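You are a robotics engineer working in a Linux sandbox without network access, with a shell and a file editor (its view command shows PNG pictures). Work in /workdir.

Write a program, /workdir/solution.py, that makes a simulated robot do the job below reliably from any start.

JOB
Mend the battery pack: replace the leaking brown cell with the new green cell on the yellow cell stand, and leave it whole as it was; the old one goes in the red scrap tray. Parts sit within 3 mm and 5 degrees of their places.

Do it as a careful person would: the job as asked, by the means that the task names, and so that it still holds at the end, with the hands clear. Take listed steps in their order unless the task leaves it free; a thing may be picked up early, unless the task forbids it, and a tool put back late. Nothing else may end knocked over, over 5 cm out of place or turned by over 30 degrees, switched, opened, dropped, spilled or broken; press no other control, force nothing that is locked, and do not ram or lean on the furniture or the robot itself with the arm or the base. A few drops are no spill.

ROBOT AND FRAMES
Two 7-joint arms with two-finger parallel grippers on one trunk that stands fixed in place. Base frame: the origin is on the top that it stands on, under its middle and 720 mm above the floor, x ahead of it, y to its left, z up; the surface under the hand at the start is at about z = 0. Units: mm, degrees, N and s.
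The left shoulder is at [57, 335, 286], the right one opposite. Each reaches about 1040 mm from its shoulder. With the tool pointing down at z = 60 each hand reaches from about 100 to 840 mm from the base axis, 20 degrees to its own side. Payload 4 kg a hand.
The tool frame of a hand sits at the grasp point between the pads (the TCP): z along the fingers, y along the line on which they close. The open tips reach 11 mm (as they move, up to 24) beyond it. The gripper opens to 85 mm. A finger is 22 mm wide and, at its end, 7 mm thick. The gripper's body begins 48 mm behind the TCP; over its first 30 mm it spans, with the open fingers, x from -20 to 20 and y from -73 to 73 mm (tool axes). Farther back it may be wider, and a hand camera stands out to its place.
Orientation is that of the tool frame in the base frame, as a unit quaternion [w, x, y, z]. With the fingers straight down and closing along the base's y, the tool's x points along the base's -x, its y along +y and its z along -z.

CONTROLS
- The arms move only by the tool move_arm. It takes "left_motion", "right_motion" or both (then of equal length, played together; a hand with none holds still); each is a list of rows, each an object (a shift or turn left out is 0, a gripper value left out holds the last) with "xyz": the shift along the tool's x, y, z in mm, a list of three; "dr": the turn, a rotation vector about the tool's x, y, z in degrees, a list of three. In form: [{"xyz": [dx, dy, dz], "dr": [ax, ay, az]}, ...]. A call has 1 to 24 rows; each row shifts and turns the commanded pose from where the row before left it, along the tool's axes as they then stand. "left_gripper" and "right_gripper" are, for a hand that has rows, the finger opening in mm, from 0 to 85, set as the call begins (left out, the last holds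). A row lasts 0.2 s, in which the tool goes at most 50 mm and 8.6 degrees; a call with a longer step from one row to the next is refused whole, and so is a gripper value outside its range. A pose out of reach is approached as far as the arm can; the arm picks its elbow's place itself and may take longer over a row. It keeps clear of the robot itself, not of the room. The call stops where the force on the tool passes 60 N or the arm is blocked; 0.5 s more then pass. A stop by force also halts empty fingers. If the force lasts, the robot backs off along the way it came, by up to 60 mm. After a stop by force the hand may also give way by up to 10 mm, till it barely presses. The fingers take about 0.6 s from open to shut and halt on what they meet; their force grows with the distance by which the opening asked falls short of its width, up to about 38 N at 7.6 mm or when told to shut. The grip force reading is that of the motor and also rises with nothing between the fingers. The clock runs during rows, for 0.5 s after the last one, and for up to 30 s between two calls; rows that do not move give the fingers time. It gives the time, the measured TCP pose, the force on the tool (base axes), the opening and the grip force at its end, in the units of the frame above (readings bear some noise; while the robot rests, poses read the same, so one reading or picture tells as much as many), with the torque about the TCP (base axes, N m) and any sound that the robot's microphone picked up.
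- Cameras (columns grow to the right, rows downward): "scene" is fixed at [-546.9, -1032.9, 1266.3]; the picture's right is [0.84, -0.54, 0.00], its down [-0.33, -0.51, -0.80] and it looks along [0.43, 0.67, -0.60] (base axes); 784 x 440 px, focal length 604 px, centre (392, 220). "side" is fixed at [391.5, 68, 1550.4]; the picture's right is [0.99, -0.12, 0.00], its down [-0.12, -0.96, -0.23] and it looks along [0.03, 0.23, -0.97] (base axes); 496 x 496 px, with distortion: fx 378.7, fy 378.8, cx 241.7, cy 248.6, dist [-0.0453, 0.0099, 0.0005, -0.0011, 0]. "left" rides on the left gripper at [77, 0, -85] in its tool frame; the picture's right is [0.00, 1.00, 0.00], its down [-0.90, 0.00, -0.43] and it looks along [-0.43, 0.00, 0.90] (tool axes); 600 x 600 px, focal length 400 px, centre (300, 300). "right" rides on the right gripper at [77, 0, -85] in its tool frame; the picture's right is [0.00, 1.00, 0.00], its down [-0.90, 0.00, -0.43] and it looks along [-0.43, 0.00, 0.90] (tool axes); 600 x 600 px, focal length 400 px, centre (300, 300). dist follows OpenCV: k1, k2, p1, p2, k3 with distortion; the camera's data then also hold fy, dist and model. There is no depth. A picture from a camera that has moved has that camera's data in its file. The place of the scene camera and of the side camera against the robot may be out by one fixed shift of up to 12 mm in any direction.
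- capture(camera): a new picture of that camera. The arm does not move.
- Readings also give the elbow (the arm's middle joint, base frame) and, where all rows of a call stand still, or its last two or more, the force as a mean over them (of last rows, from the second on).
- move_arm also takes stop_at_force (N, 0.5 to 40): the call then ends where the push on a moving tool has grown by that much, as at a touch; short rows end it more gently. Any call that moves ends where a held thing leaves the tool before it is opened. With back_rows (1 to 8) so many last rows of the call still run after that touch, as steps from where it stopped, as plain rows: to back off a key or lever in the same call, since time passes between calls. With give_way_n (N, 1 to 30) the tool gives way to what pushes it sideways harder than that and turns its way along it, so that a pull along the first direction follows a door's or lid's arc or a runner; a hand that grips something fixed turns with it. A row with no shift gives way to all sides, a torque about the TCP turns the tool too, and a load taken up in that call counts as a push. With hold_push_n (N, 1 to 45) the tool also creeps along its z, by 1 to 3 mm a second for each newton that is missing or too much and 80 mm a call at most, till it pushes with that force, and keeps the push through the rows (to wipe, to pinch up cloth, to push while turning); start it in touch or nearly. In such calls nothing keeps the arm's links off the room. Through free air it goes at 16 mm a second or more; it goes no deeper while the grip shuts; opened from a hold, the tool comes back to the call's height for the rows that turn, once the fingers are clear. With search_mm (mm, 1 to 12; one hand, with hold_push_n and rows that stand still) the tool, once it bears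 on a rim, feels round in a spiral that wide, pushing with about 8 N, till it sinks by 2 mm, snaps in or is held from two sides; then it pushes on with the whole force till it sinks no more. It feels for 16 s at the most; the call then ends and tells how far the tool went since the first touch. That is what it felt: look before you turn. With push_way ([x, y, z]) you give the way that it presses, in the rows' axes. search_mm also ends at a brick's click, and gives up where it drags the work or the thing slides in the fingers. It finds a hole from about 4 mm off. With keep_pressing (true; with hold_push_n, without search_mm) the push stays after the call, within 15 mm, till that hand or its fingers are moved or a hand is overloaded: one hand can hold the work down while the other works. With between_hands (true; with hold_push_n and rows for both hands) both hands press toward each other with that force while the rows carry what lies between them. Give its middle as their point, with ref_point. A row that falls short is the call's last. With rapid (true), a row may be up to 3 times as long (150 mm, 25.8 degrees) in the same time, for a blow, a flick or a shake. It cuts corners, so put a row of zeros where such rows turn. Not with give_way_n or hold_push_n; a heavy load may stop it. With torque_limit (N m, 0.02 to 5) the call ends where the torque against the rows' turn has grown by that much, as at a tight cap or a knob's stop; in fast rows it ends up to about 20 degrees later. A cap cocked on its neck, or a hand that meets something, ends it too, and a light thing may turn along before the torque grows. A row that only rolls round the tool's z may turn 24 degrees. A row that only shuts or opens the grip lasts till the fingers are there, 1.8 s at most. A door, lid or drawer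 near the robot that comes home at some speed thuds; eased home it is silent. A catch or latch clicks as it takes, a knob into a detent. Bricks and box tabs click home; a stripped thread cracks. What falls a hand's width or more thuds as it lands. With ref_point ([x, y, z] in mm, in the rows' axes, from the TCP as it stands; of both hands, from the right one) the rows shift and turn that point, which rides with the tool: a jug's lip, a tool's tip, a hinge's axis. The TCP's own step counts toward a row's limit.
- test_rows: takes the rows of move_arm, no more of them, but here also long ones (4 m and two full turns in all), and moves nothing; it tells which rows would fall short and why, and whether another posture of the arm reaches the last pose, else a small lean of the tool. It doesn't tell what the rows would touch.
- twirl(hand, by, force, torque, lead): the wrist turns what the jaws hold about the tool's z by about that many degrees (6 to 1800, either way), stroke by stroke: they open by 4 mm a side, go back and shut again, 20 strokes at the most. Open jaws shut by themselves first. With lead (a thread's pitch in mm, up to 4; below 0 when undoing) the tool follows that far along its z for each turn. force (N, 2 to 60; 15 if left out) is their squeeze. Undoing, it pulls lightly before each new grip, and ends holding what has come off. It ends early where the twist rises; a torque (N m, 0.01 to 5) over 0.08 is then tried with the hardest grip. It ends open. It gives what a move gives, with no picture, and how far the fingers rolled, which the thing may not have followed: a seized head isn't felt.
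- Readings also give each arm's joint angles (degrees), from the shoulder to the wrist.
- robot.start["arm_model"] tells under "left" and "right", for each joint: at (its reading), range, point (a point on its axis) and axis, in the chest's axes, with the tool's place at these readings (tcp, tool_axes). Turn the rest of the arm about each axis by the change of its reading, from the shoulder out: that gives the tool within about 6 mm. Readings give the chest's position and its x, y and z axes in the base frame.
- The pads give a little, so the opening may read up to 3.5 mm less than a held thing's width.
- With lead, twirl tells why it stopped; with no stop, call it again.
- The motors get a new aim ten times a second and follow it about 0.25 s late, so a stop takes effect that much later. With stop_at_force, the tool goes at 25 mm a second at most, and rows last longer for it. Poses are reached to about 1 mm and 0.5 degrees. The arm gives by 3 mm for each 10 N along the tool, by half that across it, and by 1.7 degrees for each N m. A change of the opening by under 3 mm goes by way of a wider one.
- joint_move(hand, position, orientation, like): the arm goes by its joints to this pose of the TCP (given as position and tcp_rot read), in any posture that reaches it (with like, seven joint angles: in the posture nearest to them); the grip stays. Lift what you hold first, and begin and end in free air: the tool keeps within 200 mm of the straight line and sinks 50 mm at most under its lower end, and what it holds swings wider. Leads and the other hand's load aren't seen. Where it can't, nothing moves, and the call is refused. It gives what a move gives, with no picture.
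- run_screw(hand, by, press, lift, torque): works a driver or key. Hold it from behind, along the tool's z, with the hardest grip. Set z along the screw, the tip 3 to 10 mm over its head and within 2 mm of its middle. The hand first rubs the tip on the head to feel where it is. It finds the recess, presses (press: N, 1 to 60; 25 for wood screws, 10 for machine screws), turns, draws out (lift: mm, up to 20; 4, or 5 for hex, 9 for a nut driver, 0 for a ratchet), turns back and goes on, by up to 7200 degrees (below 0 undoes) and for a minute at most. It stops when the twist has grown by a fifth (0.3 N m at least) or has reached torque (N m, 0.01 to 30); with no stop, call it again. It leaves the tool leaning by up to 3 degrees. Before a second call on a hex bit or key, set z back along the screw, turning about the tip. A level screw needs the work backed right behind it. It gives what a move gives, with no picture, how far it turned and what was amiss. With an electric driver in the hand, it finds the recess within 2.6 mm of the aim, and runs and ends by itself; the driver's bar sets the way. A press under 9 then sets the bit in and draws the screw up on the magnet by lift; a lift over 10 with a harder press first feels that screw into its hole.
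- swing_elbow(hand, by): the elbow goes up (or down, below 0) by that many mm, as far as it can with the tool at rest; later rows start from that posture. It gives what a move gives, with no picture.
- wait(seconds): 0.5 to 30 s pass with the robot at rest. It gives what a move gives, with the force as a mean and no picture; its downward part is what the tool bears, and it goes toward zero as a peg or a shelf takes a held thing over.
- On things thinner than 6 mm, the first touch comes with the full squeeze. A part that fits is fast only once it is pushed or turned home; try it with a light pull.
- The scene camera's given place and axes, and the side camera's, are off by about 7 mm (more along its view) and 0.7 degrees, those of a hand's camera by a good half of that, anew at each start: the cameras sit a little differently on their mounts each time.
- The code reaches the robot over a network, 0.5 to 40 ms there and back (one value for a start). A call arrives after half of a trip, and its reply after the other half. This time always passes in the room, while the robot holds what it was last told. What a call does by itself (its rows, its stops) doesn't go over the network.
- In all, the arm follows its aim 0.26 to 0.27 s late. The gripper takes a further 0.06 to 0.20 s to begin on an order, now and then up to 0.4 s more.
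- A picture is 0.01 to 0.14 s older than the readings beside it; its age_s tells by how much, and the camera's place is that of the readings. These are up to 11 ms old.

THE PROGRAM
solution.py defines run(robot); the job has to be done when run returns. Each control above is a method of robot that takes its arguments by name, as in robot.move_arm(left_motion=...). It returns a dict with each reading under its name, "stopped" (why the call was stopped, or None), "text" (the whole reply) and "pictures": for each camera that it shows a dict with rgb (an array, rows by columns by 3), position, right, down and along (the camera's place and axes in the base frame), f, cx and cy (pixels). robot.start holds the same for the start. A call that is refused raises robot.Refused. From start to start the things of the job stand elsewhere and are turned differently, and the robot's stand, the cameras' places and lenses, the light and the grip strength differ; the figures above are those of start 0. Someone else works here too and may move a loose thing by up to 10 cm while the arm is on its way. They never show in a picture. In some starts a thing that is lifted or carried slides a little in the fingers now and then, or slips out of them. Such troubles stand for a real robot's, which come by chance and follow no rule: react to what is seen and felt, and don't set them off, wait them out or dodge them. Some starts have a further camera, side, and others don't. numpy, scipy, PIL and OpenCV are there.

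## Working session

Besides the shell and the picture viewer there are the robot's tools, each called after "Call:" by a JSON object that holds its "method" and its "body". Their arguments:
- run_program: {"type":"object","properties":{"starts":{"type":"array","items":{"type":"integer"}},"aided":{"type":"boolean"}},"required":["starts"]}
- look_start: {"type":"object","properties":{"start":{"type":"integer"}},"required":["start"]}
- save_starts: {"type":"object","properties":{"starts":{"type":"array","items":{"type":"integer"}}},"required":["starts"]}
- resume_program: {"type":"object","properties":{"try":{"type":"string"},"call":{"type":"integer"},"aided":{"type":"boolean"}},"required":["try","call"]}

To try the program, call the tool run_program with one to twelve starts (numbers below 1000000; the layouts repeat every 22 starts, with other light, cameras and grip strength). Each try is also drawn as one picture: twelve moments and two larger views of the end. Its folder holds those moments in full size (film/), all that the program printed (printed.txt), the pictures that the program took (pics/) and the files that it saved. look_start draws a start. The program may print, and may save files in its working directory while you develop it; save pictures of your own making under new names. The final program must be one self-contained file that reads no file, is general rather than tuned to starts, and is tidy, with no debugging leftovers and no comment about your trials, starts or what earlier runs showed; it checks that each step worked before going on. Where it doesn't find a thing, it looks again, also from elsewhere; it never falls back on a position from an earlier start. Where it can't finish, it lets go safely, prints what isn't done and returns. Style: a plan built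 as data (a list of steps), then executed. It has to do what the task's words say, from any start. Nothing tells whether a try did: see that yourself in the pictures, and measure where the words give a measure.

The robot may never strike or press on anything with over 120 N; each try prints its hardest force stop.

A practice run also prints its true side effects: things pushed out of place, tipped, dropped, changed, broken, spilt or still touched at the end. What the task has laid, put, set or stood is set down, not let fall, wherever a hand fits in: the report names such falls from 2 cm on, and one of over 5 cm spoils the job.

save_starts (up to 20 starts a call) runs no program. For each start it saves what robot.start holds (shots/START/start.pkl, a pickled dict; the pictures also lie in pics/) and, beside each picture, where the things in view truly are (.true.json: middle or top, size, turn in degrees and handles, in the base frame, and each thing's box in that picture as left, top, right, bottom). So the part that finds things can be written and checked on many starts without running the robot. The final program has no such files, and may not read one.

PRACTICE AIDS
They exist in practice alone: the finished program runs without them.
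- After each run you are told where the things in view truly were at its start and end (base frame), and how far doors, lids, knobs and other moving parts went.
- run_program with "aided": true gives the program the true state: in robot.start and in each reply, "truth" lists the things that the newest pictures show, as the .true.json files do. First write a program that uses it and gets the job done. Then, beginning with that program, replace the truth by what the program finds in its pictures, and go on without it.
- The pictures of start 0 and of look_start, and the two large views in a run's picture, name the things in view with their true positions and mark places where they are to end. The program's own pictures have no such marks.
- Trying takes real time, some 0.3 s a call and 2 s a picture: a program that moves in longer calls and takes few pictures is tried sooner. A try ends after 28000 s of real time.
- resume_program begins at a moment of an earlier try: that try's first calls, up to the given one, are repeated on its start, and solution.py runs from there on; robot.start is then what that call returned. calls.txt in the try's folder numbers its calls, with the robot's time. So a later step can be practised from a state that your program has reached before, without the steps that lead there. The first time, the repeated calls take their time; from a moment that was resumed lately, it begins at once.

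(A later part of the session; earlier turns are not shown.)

```bash
cd /workdir; cat src/p4*
```

```text
# ---------------------------------------------------------------- moving

SWINGS = np.array([-50, -30, -15, 0, 15, 30, 50])
TOUCH = 3.5
BLOCKED = 1e4
BENCH = np.array([(-85, -500), (750, 440)])
SCATTERS = [(50, 30), (60, 90), (120, 50), (100, 150), (220, 80), (350, 100), (150, 120), (300, 200), (80, 40), (400, 150)]
IN_FINGERS = np.array([5, 0.3, 5, 0.3, 6, 0.3])
SLIDES = [(0, 0, 0), (0, 7, 0), (0, 14, 0), (-7, 3, 0), (7, 3, 0), (0, 3, -9), (0, 3, 9), (0, 8, -25), (0, 8, 25)]    # x, z, tilt


def nearest(solids, points):
    return np.min([solid(points) for solid in solids], 0)


def above(pose, height):
    return shift(z=height) @ pose


def descents(poses, height):
    """Paths that come straight down to the poses."""
    return np.stack([above(poses, height), poses], 1)


def opening(width):
    return width + 14


def held_as(thing, hold):
    """A cell is round, so its frame is spun till its y lies along the tool's y; if held by its ends, along x."""
    across = hold[1 if abs(hold[1, 2]) < 0.7 else 0]
    return hold @ turn(z=np.degrees(np.arctan2(-across[0], across[1]))) if thing.is_cell else hold


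def exposure(points):
    """How bad a fall from these points would be: from high up, or near the edges of the bench."""
    inside = np.minimum(points[..., :2] - BENCH[0], BENCH[1] - points[..., :2]).min(-1)
    return (points[..., 2] - 90).clip(0) / 25 + (170 - inside).clip(0) / 50


class Roadmap:
    """Postures between a hand's present one and its goal. The legs between them are checked as they are needed."""

    def __init__(self, hand, goal):
        self.hand, self.nodes, self.prices = hand, np.array([hand.q, goal]), np.full((2, 2), np.nan)
        self.ends, self.end_room = self.places(self.nodes), hand.room(self.nodes)

    def places(self, q):
        return self.hand.arm.forward(q)[0][:, :3, 3]

    def tolls(self, q):
        """What a unit of way costs at these postures."""
        if not self.hand.load:
            return np.ones(len(q))
        return 1 + exposure(place(self.hand.arm.forward(q)[0] @ self.hand.hold, self.hand.load.points()).mean(1))

    def grow(self, height, spread, count=40):
        """Adds clear postures that are scattered over the direct way, up to that high above it."""
        hand, chance = self.hand, self.hand.chance
        shares = np.linspace(-0.3, 1.3, count)[:, None].clip(0, 1)
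        q = self.nodes[0] + (self.nodes[1] - self.nodes[0]) * shares
        poses = hand.arm.forward(q)[0]
        poses[::2, :3, 3] = self.ends[0] + (self.ends[1] - self.ends[0]) * shares[::2]
        poses[:, :3, 3] += chance.uniform((-spread, -spread, 0), (spread, spread, height), (count, 3))
        poses[:, :3, :3] = Rotation.from_rotvec(chance.normal(0, spread / 600, (count, 3))).as_matrix() @ poses[:, :3, :3]
        q, reached = hand.arm.follow(q + chance.normal(0, spread / 8, q.shape), poses, 8)
        self.nodes = np.vstack([self.nodes, q[reached & (hand.arm.room(q) > 3) & (hand.room(q) > 8)]])
        self.prices = np.pad(self.prices, (0, len(self.nodes) - len(self.prices)), constant_values=np.nan)

    def price(self, a, b, length):
        """The price of a leg. 20 mm of room are wanted all along; near the ends, what the ends have will do."""
        if self.hand.was_refused(a, b):
            return BLOCKED
        q = np.linspace(a, b, int(norm(a - b) / 2.5) + 3)
        away = norm(self.places(q)[:, None] - self.ends, axis=2)
        wanted = np.minimum(20, (self.end_room - 1 + away / 5).min(1))
        lack = (wanted - self.hand.room(q)).clip(0)
        return BLOCKED if (lack > wanted.clip(0) * 0.7 + 1).any() else 1 + length * self.tolls(q).mean() + lack.max()

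    def lengths(self, nodes):
        places = self.places(nodes)
        return np.abs(nodes[:, None] - nodes).max(2) / 20 + norm(places[:, None] - places, axis=2) / 100

    def cheapest(self, among, neighbours=8):
        """The price and the stops of the best way over these nodes, each leg leading to one of the nearest."""
        nodes, pairs = self.nodes[among], np.ix_(among, among)
        lengths, tolls, prices = self.lengths(nodes), self.tolls(nodes), self.prices[pairs]
        near = lengths.argsort(1).argsort(1) <= neighbours
        hopes = np.where(near | near.T, 1 + lengths * (tolls[:, None] + tolls) / 2, BLOCKED)
        while True:
            totals, before = dijkstra(np.where(np.isnan(prices), hopes, prices), indices=0, return_predecessors=True)
            path = [1]
            while path[0] != 0:
                path.insert(0, before[path[0]])
            unchecked = [(a, b) for a, b in zip(path, path[1:]) if np.isnan(prices[a, b])]
            if not unchecked or totals[1] >= BLOCKED:
                self.prices[pairs] = prices
                return totals[1], among[path]
            for a, b in unchecked:
                prices[a, b] = prices[b, a] = self.price(nodes[a], nodes[b], lengths[a, b])

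    def route(self):
        """Postures by way of which the arm gets to the goal, or None. The longer it seeks, the less choosy it gets."""
        least = 3 + self.lengths(self.nodes)[0, 1] * self.tolls(self.nodes).mean()
        best = self.cheapest(np.arange(2))
        for count, (height, spread) in enumerate(SCATTERS):
            if best[0] < least * (1.1 + 0.15 * count):
                break
            self.grow(height, spread)
            stops = self.cheapest(np.arange(len(self.nodes)))[1]
            best = min(best, self.cheapest(np.r_[0, 1, stops[1:-1]], len(stops)), key=lambda way: way[0])
        return self.nodes[best[1][1:]] if best[0] < BLOCKED else None


class Hand:
    """One arm with its gripper and its camera."""

    def __init__(self, robot, side, obstacles):
        self.robot, self.side, self.obstacles = robot, side, obstacles
        self.arm = Arm(robot.start, side)
        self.other = None
        self.load, self.hold = None, None       # the thing in the fingers, and its pose in the tool frame
        self.width = 0.0                        # of the load between the fingers
        self.goal, self.shunned = None, []      # the posture last made for, and those that led to trouble
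        self.refused = []
        self.chance = np.random.default_rng(0)
        self.read(robot.start)
        self.aim = self.pose
        self.picture = robot.start['pictures'][side]
        self.mount, self.calibrated = mount_of(self.picture, self.pose), False

    def read(self, reply):
        w, x, y, z = reply[self.side + '_tcp_rot']
        self.pose = shift(*reply[self.side + '_position'])
        self.pose[:3, :3] = Rotation.from_quat([x, y, z, w]).as_matrix()
        self.q = np.array(reply[self.side + '_joint angles'])
        self.gap = reply[self.side + '_finger_gap']
        self.force = np.array(reply.get(self.side + '_mean force', reply[self.side + '_ft_force']))
        self.reply = reply

    def look(self):
        """Takes a picture. A load is measured in it, as it may have slid in the fingers, and then masked."""
        picture = self.robot.capture(camera=self.side)['pictures'][self.side]
        view = View(picture, self.pose, self.mount, self.gap, self.calibrated)
        if self.load:
            if self.calibrated:
                self.measure_hold(view)
            view.hide(self.load, self.pose @ self.hold)
        return view

    def measure_hold(self, view):
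        """Takes on a new hold where the picture shows the load clearly elsewhere in the fingers."""
        thing, believed = self.load, self.pose @ self.hold
        steady = fit([view], thing.patches, believed, self.pose, IN_FINGERS / 20, reaches=(4, 3))
        poses = [self.pose @ shift(x, 0, z) @ turn(y=tilt) @ self.hold for x, z, tilt in SLIDES]
        slid = max((fit([view], thing.patches, pose, self.pose, IN_FINGERS) for pose in poses), key=lambda match: match.merit)
        pixels = view.project(place(slid.pose, thing.ends)) - view.project(place(believed, thing.ends))
        if slid.share > 0.45 and slid.merit > 1.25 * steady.merit and norm(pixels, axis=1).max() > 3.5:
            self.hold = held_as(thing, inv(self.pose) @ slid.pose)

    def has_slid(self):
        """Looks whether the load has slid far in the fingers."""
        hold = self.hold
        self.look()
        return self.load.offset(hold, self.hold) > 4

    # ---- planning

    def body(self):
        """The arm as an obstacle to the other one."""
        points = self.arm.forward(self.q[None])[1][0]
        centres, radii = self.arm.spheres(self.q[None], self.gap)
        solids = [rod(points[1], points[3], 56), rod(points[3], points[5], 50), balls(centres[0, 14:], radii[14:])]
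        return solids + ([box(self.pose @ self.hold, *block) for block in self.load.blocks] if self.load else [])

    def clearance(self, q, gap, loaded, alone=False):
        """For each posture, the room left to the table, to the things on it and to the robot itself."""
        centres, radii = self.arm.spheres(q, gap)
        if loaded and self.load:
            points = place(self.arm.forward(q)[0] @ self.hold, self.load.points(25))
            centres, radii = np.hstack([centres, points]), np.r_[radii, np.ones(points.shape[1])]
        columns = [rod(hand.arm.shoulder * (1, 1, 0), hand.arm.shoulder, 55) for hand in (self, self.other)]
        things = np.minimum(nearest(self.obstacles(), centres), centres[..., 2] + 1e3 * (radii < 13)) - radii
        arms = nearest(columns[1:] + ([] if alone else self.other.body()), centres)
        arms[:, 8:] = np.minimum(arms[:, 8:], columns[0](centres[:, 8:]))
        body = np.minimum(arms - radii.clip(0, 30) / 2, nearest(TRUNK, centres) - (radii - 15).clip(0, 15)) - radii
        return (centres[..., 2] - radii).min(1), things.min(1), body.min(1)

    def options(self, paths, costs, gap, alone=False):
        """Rates the tool paths (n x k poses) with each swing of the elbow.

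        Gives the score, the number of the path and the first posture of those that work, the best first.
        """
        paths = np.asarray(paths)
        spheres = hand_spheres(gap)
        centres = place(paths, spheres[:, :3])
        clear = np.minimum(nearest(self.obstacles(), centres), centres[..., 2] + 1) > spheres[:, 3]
        leans = np.degrees(np.arccos((-paths[:, 0, 2, 2]).clip(-1, 1)))
        number = np.repeat(np.flatnonzero(clear.all((1, 2)) & (leans < 66) & (costs < np.inf)), len(SWINGS))
        swing = np.resize(SWINGS, len(number))
        scores = -(costs + leans ** 2 / 300)[number] - np.abs(swing) / 12
        if not len(number):
            return scores, number, np.zeros((0, 7))
        first = q = self.arm.postures(paths[number, 0], swing)[0]
        worst = np.full((3, len(q)), np.inf)
        for stage in range(paths.shape[1]):
            q, reached = self.arm.follow(q, paths[number, stage], 4)
            room = self.arm.room(q)
            able = reached & (room > 3)
            if able.any():
                _, things, body = self.clearance(q[able], gap, stage == 0, alone)
                worst[:, able] = np.minimum(worst[:, able], [things, body, room[able]])
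            able &= (worst > 0).all(0)
            q, first, number, scores, worst = q[able], first[able], number[able], scores[able], worst[:, able]
            if not len(q):
                break
        scores = scores + worst[0].clip(0, 15) + worst[1].clip(0, 25) + worst[2].clip(0, 20)
        for posture in self.shunned:
            scores -= (25 - norm(first - posture, axis=1) / 2).clip(0)
        order = np.argsort(-scores)
        return scores[order], number[order], first[order]

    def ease(self, paths, gap):
        """For each path, its best score with the other arm out of the way."""
        scores, numbers, _ = self.options(paths, 0, gap, alone=True)
        ease = np.full(len(paths), -np.inf)
        np.maximum.at(ease, numbers, scores)
        return ease

    def best(self, paths, costs, gap):
        """The score, the number and the first posture of the best path; near ones are preferred."""
        scores, numbers, postures = self.options(paths, costs, gap)
        if not len(scores):
            return -np.inf, None, None
        scores = scores - norm(postures - self.q, axis=1) / 25
        return scores.max(), numbers[scores.argmax()], postures[scores.argmax()]

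    def room(self, q):
        return np.min(self.clearance(q, self.gap, True), 0)

    # ---- doing

    def balk(self, why):
        self.aim = self.pose
        return Trouble(f'the {self.side} arm {why}')

    def note(self, reply):
        """Takes in the reply to a move, and sees that the load is still there."""
        self.read(reply)
        if self.reply['stopped']:
            self.aim = self.pose
        if self.load and (self.gap < self.width - 5 or 'left the tool' in (reply['stopped'] or '')):
            thing, self.load = self.load, None
            thing.last_pose = self.pose @ self.hold
            raise self.balk(f'has lost the {thing.name}')

    def arrived(self, goal):
        distance, angle = apart(self.pose, goal)
        if self.reply['stopped'] or distance > 5 or angle > 3:
            raise self.balk(f'stopped {distance:.0f} mm short')

    def was_refused(self, a, b):
        """Whether the way from one posture to another leads by a posture to which the arm would not go."""
        q = np.linspace(a, b, 30)[3:]
        return any(norm(q - posture, axis=1).min() < 10 for posture in self.refused)

    def hop(self, q):
        """Goes by the joints to a posture nearby. Tells whether the arm would."""
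        pose = self.arm.forward(q[None])[0][0]
        x, y, z, w = Rotation.from_matrix(pose[:3, :3]).as_quat().tolist()
        try:
            self.note(self.robot.joint_move(hand=self.side, position=pose[:3, 3].tolist(), orientation=[w, x, y, z],
                                            like=q.tolist()))
        except self.robot.Refused:
            self.refused.append(q)
            return False
        self.arrived(pose)
        self.aim = shift(*(pose - self.pose)[:3, 3]) @ self.pose
        return True

    def travel(self, goal):
        """Goes through free air to the posture, in hops short enough to stay on the planned route."""
        self.goal, self.refused = goal, []
        while len(self.refused) < 4:
            stops = Roadmap(self, goal).route()
            if stops is None:
                break
            hops = [np.linspace(a, b, int(np.max(np.abs(b - a) / ([40] * 6 + [120]))) + 2)[1:]
                    for a, b in zip([self.q, *stops], stops)]
            if all(self.hop(q) for q in np.vstack(hops)):
                return
        raise NoWay(f'the {self.side} arm finds no clear way')

    def approach(self, paths, costs, gap, what):
        """Travels to the beginning of the best of these paths, and tells which it is."""
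        _, number, posture = self.best(paths, costs, gap)
        if number is None:
            raise Trouble(f'the {self.side} hand cannot reach {what}')
        self.travel(posture)
        return number

    def look_at(self, points, poses, costs):
        """Takes a picture from that one of the poses which shows the points best."""
        camera = Camera(self.picture, np.eye(4), self.mount, self.gap)
        if self.load:
            camera.hide(self.load, self.hold)
        shown = camera.read(camera.free, camera.project(place(inv(poses), points))).mean(1)
        self.approach(poses[:, None], costs + 100 * (1 - shown), self.gap, 'a place to look from')
        return self.look()

    def rows(self, rows, **options):
        try:
            self.note(self.robot.move_arm(**{self.side + '_motion': rows}, **options))
        except self.robot.Refused as refusal:
            raise self.balk(f'refuses: {refusal}') from refusal

    def straight(self, goal, step, **options):
        """Moves the tool along a straight line, so many mm a row. Tells whether it was stopped."""
        distance, angle = apart(self.aim, goal)
        count = int(max(distance / step, angle / 3)) + 1
        way, twist = (inv(self.aim) @ goal)[:3, 3] / count, turn_of(inv(self.aim) @ goal) / count
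        rows = [{'xyz': (way @ turn(*twist * row)[:3, :3]).tolist(), 'dr': twist.tolist()} for row in range(count)]
        for first in range(0, count, 24):
            self.rows(rows[first:first + 24], **options)
            if self.reply['stopped']:
                return True
        self.aim = goal
        return False

    def line(self, goal, step=10):
        self.straight(goal, step)
        self.arrived(goal)

    def feel(self, goal, step=2, force=TOUCH):
        """Moves towards the goal till the tool touches something. Tells whether it did."""
        touched = self.straight(goal, step, stop_at_force=force)
        if not touched:
            self.arrived(goal)
        return touched

    def back_off(self, height):
        """Goes straight up towards that height, as far as the rest of the robot leaves room."""
        poses = np.array([above(self.pose, lift) for lift in np.arange(0, max(height - self.pose[2, 3], 1), 10)])
        q, reached = self.arm.follow([self.q] * len(poses), poses)
        room = self.clearance(q, self.gap, True)[2]
        steps = np.cumprod(reached & (room > min(room[0], 10) - 3)).sum()
        if steps > 1:
            self.aim = self.pose
            self.straight(poses[steps - 1], 4, stop_at_force=15)
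            self.aim = self.pose

    def weight(self):
        """What the tool bears, as a mean."""
        self.rows([{'xyz': [0, 0, 0]}] * 5)
        return -self.force[2]

    def bearing(self):
        """Presses lightly on what the load has met, and tells from the torque above which point that is."""
        self.straight(above(self.aim, -1.5), 1)
        push = max(-self.weight(), 2)
        return self.pose[:3, 3] + np.cross((0, 0, 1000), self.reply[self.side + '_ft_torque']) / push

    def fingers(self, gap):
        self.rows([{'xyz': [0, 0, 0]}], **{self.side + '_gripper': gap})

    def grasp(self, thing, pose, tool, width):
        """Feels its way to the tool pose and shuts the fingers on the thing, which is at that pose."""
        if self.feel(tool, 4, 5):
            if apart(self.pose, tool)[0] > 5:
                raise Trouble(f'the fingers met something on their way to the {thing.name}')
            self.line(above(self.aim, 2))
        self.fingers(0)
        gap = self.gap
        if abs(gap - width) > 3.5:
            self.fingers(opening(width))
            raise Trouble(f'the fingers shut to {gap:.0f} mm instead of on the {thing.name}')
        miss = inv(self.pose) @ tool
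        centred = shift(miss[0, 3], 0, miss[2, 3]) @ turn(y=turn_of(miss)[1]) @ inv(tool) @ pose
        self.load, self.hold, self.width, thing.pose = thing, held_as(thing, centred), width, None

    def lift(self, height):
        """Lifts the load straight up. If it slides in the fingers, or jams, the hand sets it straight again."""
        start = self.aim @ self.hold
        for _ in range(4):
            jammed = self.feel(above(start, height) @ inv(self.hold), 4, 5)
            self.look()
            pose = self.pose @ self.hold
            if jammed:
                self.line(above(start, (pose - start)[2, 3]) @ inv(self.hold), 1)
            elif self.load.offset(pose, above(start, height)) < 7:
                return
        raise Trouble(f'the {self.load.name} does not come free')

    def release(self):
        thing, self.load = self.load, None
        thing.last_pose = self.pose @ self.hold
        self.fingers(opening(self.width))
```

```bash
cd /workdir; sed -n 1,430p src/p5*
```

```text
# ---------------------------------------------------------------- grasps and places

HOVER = 45
OVER_PACK = 92
MEETING_POINTS = lattice((220, -240, 150), (340, 120, 220), 120)


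def hung(yaw, lean=0.0, roll=0.0):
    """Fingers down, the camera towards the yaw; the hand leans that way by lean, and to its left by roll."""
    return turn(z=yaw + 180) @ turn(y=-lean) @ turn(x=roll) @ FINGERS_DOWN


def pinch(lean, floor, middle):
    """A leaning tool whose finger tips stay above floor, and whose pads cross the z axis at the height middle."""
    tips = floor + 11 * abs(np.sin(np.radians(lean)))
    return shift(z=middle) @ hung(0, lean) @ shift(z=(middle - tips) / np.cos(np.radians(lean)) - 24)


def stands(pose):
    return pose[2, 2] > 0.7


@dataclass
class Grasp:
    cost: float
    width: float
    tools: np.ndarray   # poses of the tool, which all hold the thing alike


def grasps(thing, pose):
    """Ways to take the thing at that pose."""
    if not stands(pose):
        return list(grasps_of_fallen(thing, pose))
    if thing.name == 'cover':
        ways = [(abs(lean) / 5 + abs(x) / 5 + 3 * higher, 42, [flat(x, 0, yaw, higher) @ pinch(lean, 33, 48)])
                for yaw in (0, 180) for lean in (0, -12, 12, -24, 24, -36) for x in (0, -20, 20, -36, 36)
                for higher in (0, 8)[:2 - thing.fitted]]
    elif thing.name == 'board':
        ways = [(abs(lean) / 2 + cost, width, [turn(z=yaw + spun) @ pinch(lean, 3.5, 10)])
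                for cost, width, yaw in ((0, 16, 0), (30, 26, 90)) for spun in (0, 180) for lean in (0, -12, 12, 24)]
    else:
        ways = [(abs(lean) / 5, 18, turned(pinch(lean, 39 - abs(lean) / 6, 55), 180 if thing.fitted else 20))
                for lean in (0, -13, 13, -25, 25)]    # leaning more, the pads would catch the next cell too
    return [Grasp(cost, width, pose @ np.array(tools)) for cost, width, tools in ways]


def grasps_of_fallen(thing, pose):
    for cost, point, line, width, depth in thing.grips:
        line = pose[:3, :3] @ line
        if abs(line[2]) < 0.75:
            for yaw, lean in itertools.product((0, 180), (0, -20, 20, -35, 35, -45, 45, -55, 55)):
                tool = frame_at(place(pose, [point])[0], line) @ turn(z=yaw) @ pinch(lean, -depth, 0)
                yield Grasp(cost + abs(lean) / 8, width, tool[None] @ shift(z=24 - tip_reach(width)))


def takeovers(thing, hold, width):
    """Poses, in the frame of the tool that holds the thing, in which the other tool can take it by its top; with costs."""
    giver, taker = hand_spheres(opening(width)), hand_spheres(opening(thing.width))
    for grasp in grasps(thing, UPRIGHT):
        for tool in hold @ grasp.tools:
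            centres = place(np.array([tool, tool @ shift(z=-HOVER)]), taker[:, :3])
            room = (balls(giver[:, :3], giver[:, 3])(centres) - taker[:, 3]).min()
            if room > 4 and tool[2, 2] > -0.58 and grasp.width == thing.width:
                yield tool, grasp.cost + max(15 - room, 0) + 30 * max(-tool[2, 2], 0)


def nose_presses(pack):
    """Poses of a shut hand whose tips just touch the nose of the pack, with their costs."""
    poses, costs = [], []
    for yaw, lean, roll in itertools.product(range(-80, 81, 20), (20, 32, 44, 56), range(0, 360, 30)):
        tool = hung(yaw, lean) @ turn(z=roll)
        corners = place(tool, lattice((-11, -7, 24), (11, 7, 24)))
        lowest = corners[corners[:, 2] < corners[:, 2].min() + 1].mean(0)
        poses.append(pack.pose @ NOSE_TOP @ shift(*-lowest) @ tool)
        costs.append(lean ** 2 / 200 + abs(yaw) / 20)
    return np.array(poses), np.array(costs)


def pushes(thing, surroundings):
    """Paths of a shut hand that push the thing across the table into the open, with their costs."""
    points, spheres = place(thing.pose, thing.points(12)), hand_spheres(0)
    middle, ends = points.mean(0), place(thing.pose, thing.ends)
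    heading = np.degrees(np.arctan2(*(ends[1] - ends[0])[1::-1]))
    paths, costs = [], []
    for slant in range(0, 360, 30):
        way = turn(z=heading + slant)[:3, 0]
        distances = np.arange(0, 201, 10)
        rooms = nearest(surroundings, points + distances[:, None, None] * way).min(1)
        prices = 3 * (45 - rooms).clip(0) + distances / 10 + 4 * exposure(middle + distances[:, None] * way)
        prices[(np.minimum.accumulate(rooms) < min(rooms[0], 0) - 3) | (distances < 40)] = np.inf
        if prices.min() == np.inf:
            continue
        for yaw, lean, roll in itertools.product(range(0, 360, 45), (0, -20, 20, -40), (0, -20, 20)):
            tool = hung(heading + slant + yaw, lean, roll)
            tips = place(tool, lattice((-11, -7, 24), (11, 7, 24)))
            tool = shift(*middle[:2] - tips.mean(0)[:2], max(middle[2] - 12, 3) - tips[:, 2].min()) @ tool
            tools = np.array([shift(*-way * back) @ tool for back in range(160, 0, -4)])
            room = (nearest(thing.solids(), place(tools, spheres[:, :3])) - spheres[:, 3]).min(1)
            start = tools[max((room < 3).argmax() - 1, 0)]
            line = [shift(*way * far) @ start for far in np.linspace(0, distances[prices.argmin()] + 5, 4)]
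            paths.append([above(line[0], HOVER), *line, above(line[-1], HOVER)])
            costs.append(prices.min() + 15 * (slant % 90 > 0) + 10 * (yaw % 90 > 0))
    return np.array(paths), np.array(costs)


@dataclass
class Places:
    """Poses to one of which a thing is to go, what each costs, and from how high it is lowered."""
    poses: np.ndarray
    costs: np.ndarray = 0.0
    rise: float = HOVER

    def paths(self, hold):
        return descents(self.poses @ inv(hold), self.rise)


def tray_places(tray):
    """Places for a cell on the floor of the tray, the flatter the cheaper."""
    poses, costs = [], []
    for yaw, x, side in itertools.product((0, 20, 40, 140, 160, 180, 200, 220, 320, 340), (0, -9, 9), (0, 180)):
        spot = tray.pose @ flat(x, 0, yaw, TRAY_FLOOR)
        for tilt in (90, 80, 70, 62):
            poses.append(spot @ shift(x=-CELL_LENGTH / 2) @ turn(y=tilt) @ shift(x=-9) @ turn(z=side))
            costs.append((90 - tilt) / 3 + abs(x) / 4 + 6 * abs(np.sin(np.radians(yaw))))
        poses.append(spot @ turn(z=side / 2))
        costs.append(50 + abs(x) / 4)
    return Places(np.array(poses), np.array(costs))


def seat_places(pack, thing):
    poses = [pack.pose @ thing.seat @ turn(z=yaw) for yaw in ((0, 180) if thing.is_cell else (0,))]
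    return Places(np.array(poses), rise=OVER_PACK - thing.seat[2, 3])


# ---------------------------------------------------------------- the bench

BEYOND_BENCH = [box(UPRIGHT, (-500, -900, 0), (900, -500, 70)), box(UPRIGHT, (-500, -900, 0), (900, -590, 200)),
                box(UPRIGHT, (-500, 500, 0), (900, 900, 200)), box(UPRIGHT, (-900, -900, 0), (-180, 900, 900))]
ANY_THING = box(UPRIGHT, (*BENCH[0], 0), (*BENCH[1], 110))
ANY_LEAFLET = box(UPRIGHT, (280, -250, 0), (600, 470, 280))
LOOKOUTS = [    # x, y, yaw
    (190, 70, 180), (220, -160, 180), (230, 190, 90), (130, -60, 100), (330, -220, 0), (250, -400, 0), (560, -300, 0)]
RESTS = {'left': (380, 640, 400), 'right': (380, -430, 380)}
ON_TABLE = np.array([20, 20, 0, 0, 0, 20.0])
NEAR_TABLE = np.array([20, 20, 3, 0, 0, 20.0])
PERCHED = np.array([20, 20, 20, 15, 15, 15.0])
ON_PACK = np.array([5, 5, 3, 2, 2, 5.0])
IN_WELL = np.array([1, 1, 1, 0, 0, 0.0])
MOUNT_SLACK = np.array([3, 3, 5, 0.3, 0.3, 0.3])
GRID = 5


class Bench:
    """The two hands and what is known of the things before them."""

    def __init__(self, robot):
        self.things = make_things()
        self.pack = self.things['pack']
        self.pushed = None      # a thing that does not count as an obstacle
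        self.left, self.right = Hand(robot, 'left', self.obstacles), Hand(robot, 'right', self.obstacles)
        self.left.other, self.right.other = self.right, self.left
        self.grid = np.dstack(np.meshgrid(*[np.arange(a, b, GRID) for a, b in zip(*BENCH)], 0.0, indexing='ij'))
        self.bare = np.zeros(self.grid.shape[:2], bool)
        self.set_fitted(self.things['cover'], True)

    def set_fitted(self, thing, fitted):
        thing.fitted, thing.pose = fitted, None
        dress(self.pack, self.things['cover'], self.things['board'])

    def pose_of(self, thing):
        return self.pack.pose @ thing.seat if thing.fitted else thing.pose

    def has_seat(self, thing):
        return thing.seat is not None and self.pack.pose is not None

    def holder_of(self, thing):
        return next((hand for hand in (self.left, self.right) if hand.load is thing), None)

    def lost(self):
        return [thing for thing in self.things.values()
                if thing.pose is None and not thing.fitted and not self.holder_of(thing)]

    def others(self, thing):
        """All other things whose places are known."""
        return [other for other in self.things.values() if other is not thing and other.pose is not None]

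    def surroundings(self, thing):
        return [solid for other in self.others(thing) for solid in other.solids()] + BEYOND_BENCH

    def obstacles(self):
        """The things that are known, and all the room that a lost one may take up."""
        lost = self.lost()
        return self.surroundings(self.pushed) + [ANY_THING] * bool(lost) + [ANY_LEAFLET] * (self.things['leaflet'] in lost)

    def rest(self, hand):
        if norm(hand.pose[:3, 3] - RESTS[hand.side]) > 20:
            poses = np.array([shift(*RESTS[hand.side]) @ hung(yaw) for yaw in range(0, 360, 30)])
            hand.approach(poses[:, None], 0, hand.gap, 'its resting place')

    # ---- finding things

    @staticmethod
    def match(thing, view, pose):
        """The thing on the table near that pose; a camera that is not calibrated may see it too high or too low."""
        match = fit([view], thing.patches, pose, shift(*pose[:3, 3]), ON_TABLE if view.calibrated else NEAR_TABLE)
        match.pose[2, 3] = pose[2, 3]
        return match

    def matches_on_pack(self, thing, view):
        """The part in its seat, or caught above it."""
        if not self.has_seat(thing) or (thing.is_cell and self.things['old cell'].fitted):
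            return []
        seat = self.pack.pose @ thing.seat
        if thing.is_cell:
            return [fit([view], thing.patches[-1:], seat, seat, IN_WELL, reaches=(8, 4, 3))]
        return [fit([view], thing.patches, pose, pose, ON_PACK) for pose in (above(seat, z) for z in (0, 10, 25, 40))]

    @staticmethod
    def matches_perched(thing, view, usable):
        """A part that has come to rest on something, at any height and tilt."""
        poses = view.guesses(thing, usable, perched=True)
        for match in (fit([view], thing.patches, pose, shift(*pose[:3, 3]), PERCHED) for pose in poses):
            heights = [place(pose, thing.points())[:, 2].mean() for pose in (match.pose, *thing.rests)]
            rest = np.argmax([abs(match.pose[2, :3]) @ abs(pose[2, :3]) for pose in thing.rests])
            if match.share > 0.7 and thing.bottom(match.pose) > -5 and heights[0] > heights[1 + rest] + 5:
                yield match

    @staticmethod
    def matches_in_depth(thing, view):
        """A part that lies near where it was last seen, at the height and tilt on which both pictures agree."""
        for twin in thing.twins(thing.pose):
            pose = fit([view, thing.view], thing.patches, twin, shift(*twin[:3, 3]), PERCHED / 4).pose
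            match = fit([view], thing.patches, pose, pose, 0, reaches=(3,))
            if match.share > 0.55 and thing.bottom(pose) > -4:
                yield match

    def usable(self, thing, view):
        """The pixels in which to look for the thing: the bench, but for the trunk and other things of its colour."""
        colour = thing.colours[0]
        alike = [place(other.pose, other.points(20)) for other in self.others(thing) if colour in other.colours]
        bench = view.paint([lattice((*BENCH[0], 0), (*BENCH[1], 0), 30)])
        return view.free & bench & ~view.paint(alike + TRUNK_PIECES * (colour == 'dark'))

    def search(self, thing, view, least=0):
        """The best match of the thing, where it should be or else elsewhere, that has at least so many points."""
        def best():
            return max((match for match in matches if match.share > 0.45 and match.count >= max(least, thing.least)),
                       default=None, key=lambda match: match.merit * (1 + 0.25 * thing.likeness(match.pose)))

        def settled():
            return best() and best().share > 0.8

        believed = thing.pose if thing.width else thing.last_pose
        matches = [] if believed is None else [self.match(thing, view, believed)]
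        if not settled():
            usable = self.usable(thing, view)
            matches += [self.match(thing, view, pose) for pose in view.guesses(thing, usable)]
            matches += [match for match in self.matches_on_pack(thing, view) if match.share > 0.6]
            if thing.width and view.calibrated and not settled():
                matches += self.matches_perched(thing, view, usable)
                if believed is not None and thing.view not in (None, view):
                    matches += self.matches_in_depth(thing, view)
        return best()

    def sight(self, thing, view, least=0):
        """Brings what is known of the thing up to date. Tells whether the picture shows it."""
        match = self.search(thing, view, least)
        if match:
            thing.pose, thing.last_pose, thing.view = match.pose, match.pose, view
            if self.has_seat(thing) and thing.offset(match.pose, self.pack.pose @ thing.seat) < 4.5:
                self.set_fitted(thing, True)
        return bool(match)

    def refind(self, thing, view):
        if not self.sight(thing, view, 30):
            thing.pose = None
            raise Trouble(f'the {thing.name} is not where it was')

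    def views_of(self, point, distance, yaw, aside=0.0, leans=(0, -12, -25)):
        """Tool poses that show the point in the upper half of the picture, with their costs."""
        poses, costs = [], []
        for swivel, lean, roll, more in itertools.product((0, -20, 20, -45, 45), leans, (0, -15, 15), (1, 1.25)):
            tool = hung(yaw + swivel, lean, roll)
            seen = place(tool @ self.right.mount, [np.multiply((aside, -0.15, 1), distance * more)])[0]
            poses.append(shift(*(point - seen)) @ tool)
            costs.append(abs(swivel) / 5 + abs(lean + 12) / 6 + abs(roll) / 3 + (more - 1) * 30)
        return np.array(poses), np.array(costs)

    def close_up(self, thing, distance=190, yaw=None, aside=0.0):
        points = place(thing.pose, thing.points(20))
        yaw = yaw_of(self.right.pose) if yaw is None else yaw
        return self.right.look_at(points, *self.views_of(points.mean(0), distance, yaw, aside))

    def overview(self, x, y, yaw, distance):
        poses, costs = self.views_of((x, y, 0), distance, yaw)
        view = self.right.look_at(lattice((x - 100, y - 100, 0), (x + 100, y + 100, 0), 50), poses, costs)
        self.bare |= view.read(view.maps['table'] * view.free, view.project(self.grid)) > 0.5
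        return view

    def lookouts(self):
        """Pictures in which to look for lost things: of the places where they last were, then of the whole bench."""
        for thing in self.lost():
            if thing.last_pose is not None:
                yield self.overview(*thing.last_pose[:2, 3], yaw_of(self.right.pose), 350)
        for x, y, yaw in LOOKOUTS:
            yield self.overview(x, y, yaw, 500)

    def survey(self, least=2):
        """Finds all that is lost, with at least so many pictures."""
        self.rest(self.left)
        for count, view in enumerate(self.lookouts(), 1):
            for thing in self.lost():
                self.sight(thing, view)
            if count >= least and not self.lost():
                return
        if [thing.name for thing in self.lost()] != ['stand']:
            raise Trouble('not found: ' + ', '.join(thing.name for thing in self.lost()))
        del self.things['stand']

    def calibrate(self):
        """Finds how the right camera sits on its hand, from pictures of the pack taken all round."""
        pack, hand, views = self.pack, self.right, []
        bearing = np.degrees(np.arctan2(*(pack.pose[:2, 3] - hand.arm.shoulder[:2])[::-1]))
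        for distance, yaw, aside in ((260, 90, -0.3), (260, 90, 0.3), (190, 15, 0), (240, -60, 0.3), (240, -60, -0.3)):
            believed = pack.pose
            views.append(self.close_up(pack, distance, bearing + yaw, aside))
            self.refind(pack, views[-1])
            if len(views) > 1 and apart(believed, pack.pose)[0] > 25:
                raise Trouble('the pack has been moved')
        match = fit(views, pack.patches, pack.pose, pack.pose, ON_TABLE, MOUNT_SLACK, (32, 20, 12, 6, 4, 3))
        if match.share < 0.7:
            raise Trouble('the pictures of the pack do not agree')
        pack.pose = pack.last_pose = match.pose
        hand.mount, hand.calibrated = hand.mount @ match.mount, True
        for thing in self.things.values():
            if thing.view and thing is not pack:
                thing.view.pose, thing.view.calibrated = thing.view.tool @ hand.mount, True
                self.sight(thing, thing.view)

    def check_pack(self, hand):
        """Sees with this hand that the pack is still in its place, which also calibrates the hand's camera roughly."""
        pack, view = self.pack, hand.look()
        seen = self.search(pack, view)
        if not seen or max(np.divide(apart(seen.pose, pack.pose), (5 if hand.calibrated else 15, 4))) > 1:
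            pack.pose = None
            raise Trouble('the pack is not where it was')
        if not hand.calibrated:
            view.pose = shift(*(pack.pose - seen.pose)[:3, 3]) @ view.pose
            fit([view], pack.patches, pack.pose, pack.pose, 0, MOUNT_SLACK * (1, 1, 1, 0.2, 0.2, 0.2), (24, 12, 6, 3))
            hand.mount, hand.calibrated = inv(view.tool) @ view.pose, True

    def inspect(self, name):
        """Sees from close by how a loose part lies, and which way its top faces."""
        thing, hand = self.things[name], self.right

        def facing(cameras):
            """How squarely the cameras face the top, and the underside."""
            poses = np.array([thing.pose, thing.pose @ thing.flip])
            sights = cameras[..., None, :3, 3] - place(poses, thing.mark).mean(1)
            return (sights * poses[:, :3, 2]).sum(-1) / norm(sights, axis=-1)

        def hidden(cameras):
            """What share of the thing lies behind other things."""
            points = place(thing.pose, thing.points(70))
            sights = cameras[:, None, :3, 3] - points
            lines = points + np.arange(12, 150, 12)[:, None, None, None] * sights / norm(sights, axis=-1, keepdims=True)
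            return (nearest(self.surroundings(thing) + TRUNK, lines) < 0).any(0).mean(1)

        for _ in range(2):
            points = place(thing.pose, thing.points(20))
            distance = 190 if thing.is_cell else 230
            choices = [self.views_of(points.mean(0), distance, yaw, leans=(-12, 10, 25)) for yaw in range(0, 360, 90)]
            poses, costs = (np.concatenate(column) for column in zip(*choices))
            costs += 200 * (0.5 - facing(poses @ hand.mount).max(1)).clip(0) + 200 * hidden(poses @ hand.mount)
            view = hand.look_at(points, poses, costs)
            self.refind(thing, view)
            if thing.fitted:
                return
            if facing(view.pose).max() > 0.3:
                pose = self.match(thing, view, thing.pose @ (UPRIGHT, thing.flip)[facing(view.pose).argmax()]).pose
                if view.share_of('not ' + thing.colours[0], place(pose, thing.mark)) < 0.5:
                    pose = self.match(thing, view, pose @ thing.flip).pose
                thing.pose = thing.last_pose = pose
                return

    def greenness(self):
        """Looks into the open pack. Tells for each well how much more green than brown the rim of its cell is."""
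        view = self.close_up(self.pack, 190, yaw_of(self.pack.pose) + 180)
        self.refind(self.pack, view)
        rims = [place(self.pack.pose @ well, drum(8.4, 64.5)) for well in WELLS]
        return np.array([view.share_of('green', rim) - view.share_of('brown', rim) for rim in rims])

    def spot_old_cell(self):
        greenness = self.greenness()
        if np.sort(greenness)[0] > np.sort(greenness)[1] - 0.3:
            raise Trouble('no single cell looks brown')
        self.things['old cell'].seat = self.things['new cell'].seat = WELLS[greenness.argmin()]

    def check_cells(self):
        if self.greenness().min() < 0.2:
            raise Trouble('a well holds no green cell')

    def free_places(self, thing, near):
        """Places on bare table from which the right hand can take the thing again; roomy and near ones are cheap.

        A cell that cannot be stood up at once may be laid where a leaning hand can get at it.
        """
        spots = self.grid[::5, ::5][(self.bare & (self.grid[..., 0] < 400))[::5, ::5]]
        around = cv2.distanceTransform(np.pad(self.bare, 1).astype(np.uint8), cv2.DIST_L2, 5)[1:-1, 1:-1] * GRID
        found = []
        for rest, lean, extra in [(UPRIGHT, 0, 0), (LYING, 45, 80)][:1 + thing.is_cell]:
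            poses = np.array([shift(*spot) @ pose for spot in spots for pose in turned(rest, 30)])
            points = place(poses, thing.points(25))
            cells = ((points[..., :2] - BENCH[0]) / GRID).round().astype(int).clip(0, np.array(around.shape) - 1)
            room = np.minimum(around[cells[..., 0], cells[..., 1]], nearest(self.obstacles() + TRUNK, points)).min(1)
            costs = extra + (min(70, 30 + points[..., 2].max()) - room).clip(0) / 2
            costs += 4 * exposure(poses[:, :3, 3]) + norm(poses[:, :2, 3] - near[:2, 3], axis=1) / 25
            cheapest = np.array([number for number in np.argsort(costs) if room[number] > 20][:240], int)
            tools = np.concatenate([grasp.tools for grasp in grasps(thing, rest)])
            tools = [tool for tool in tools if abs(np.degrees(np.arcsin(tool[:3, 2] @ (-1, 0, 0))) - lean) < 1
                     and abs(tool[1, 1]) > 0.999 and (lean or norm(tool[:2, 3]) < 1)]
            ease = np.max([self.right.ease(descents(poses[cheapest] @ inv(rest) @ tool, HOVER), opening(thing.width))
                           for tool in tools], 0)
            found += [(poses[number], costs[number] + (60 - score) / 2)
                      for number, score in zip(cheapest, ease) if np.isfinite(score)]
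        if not found:
            raise Trouble(f'there is no free place for the {thing.name}')
        return Places(*(np.array(column) for column in zip(*found)))
```

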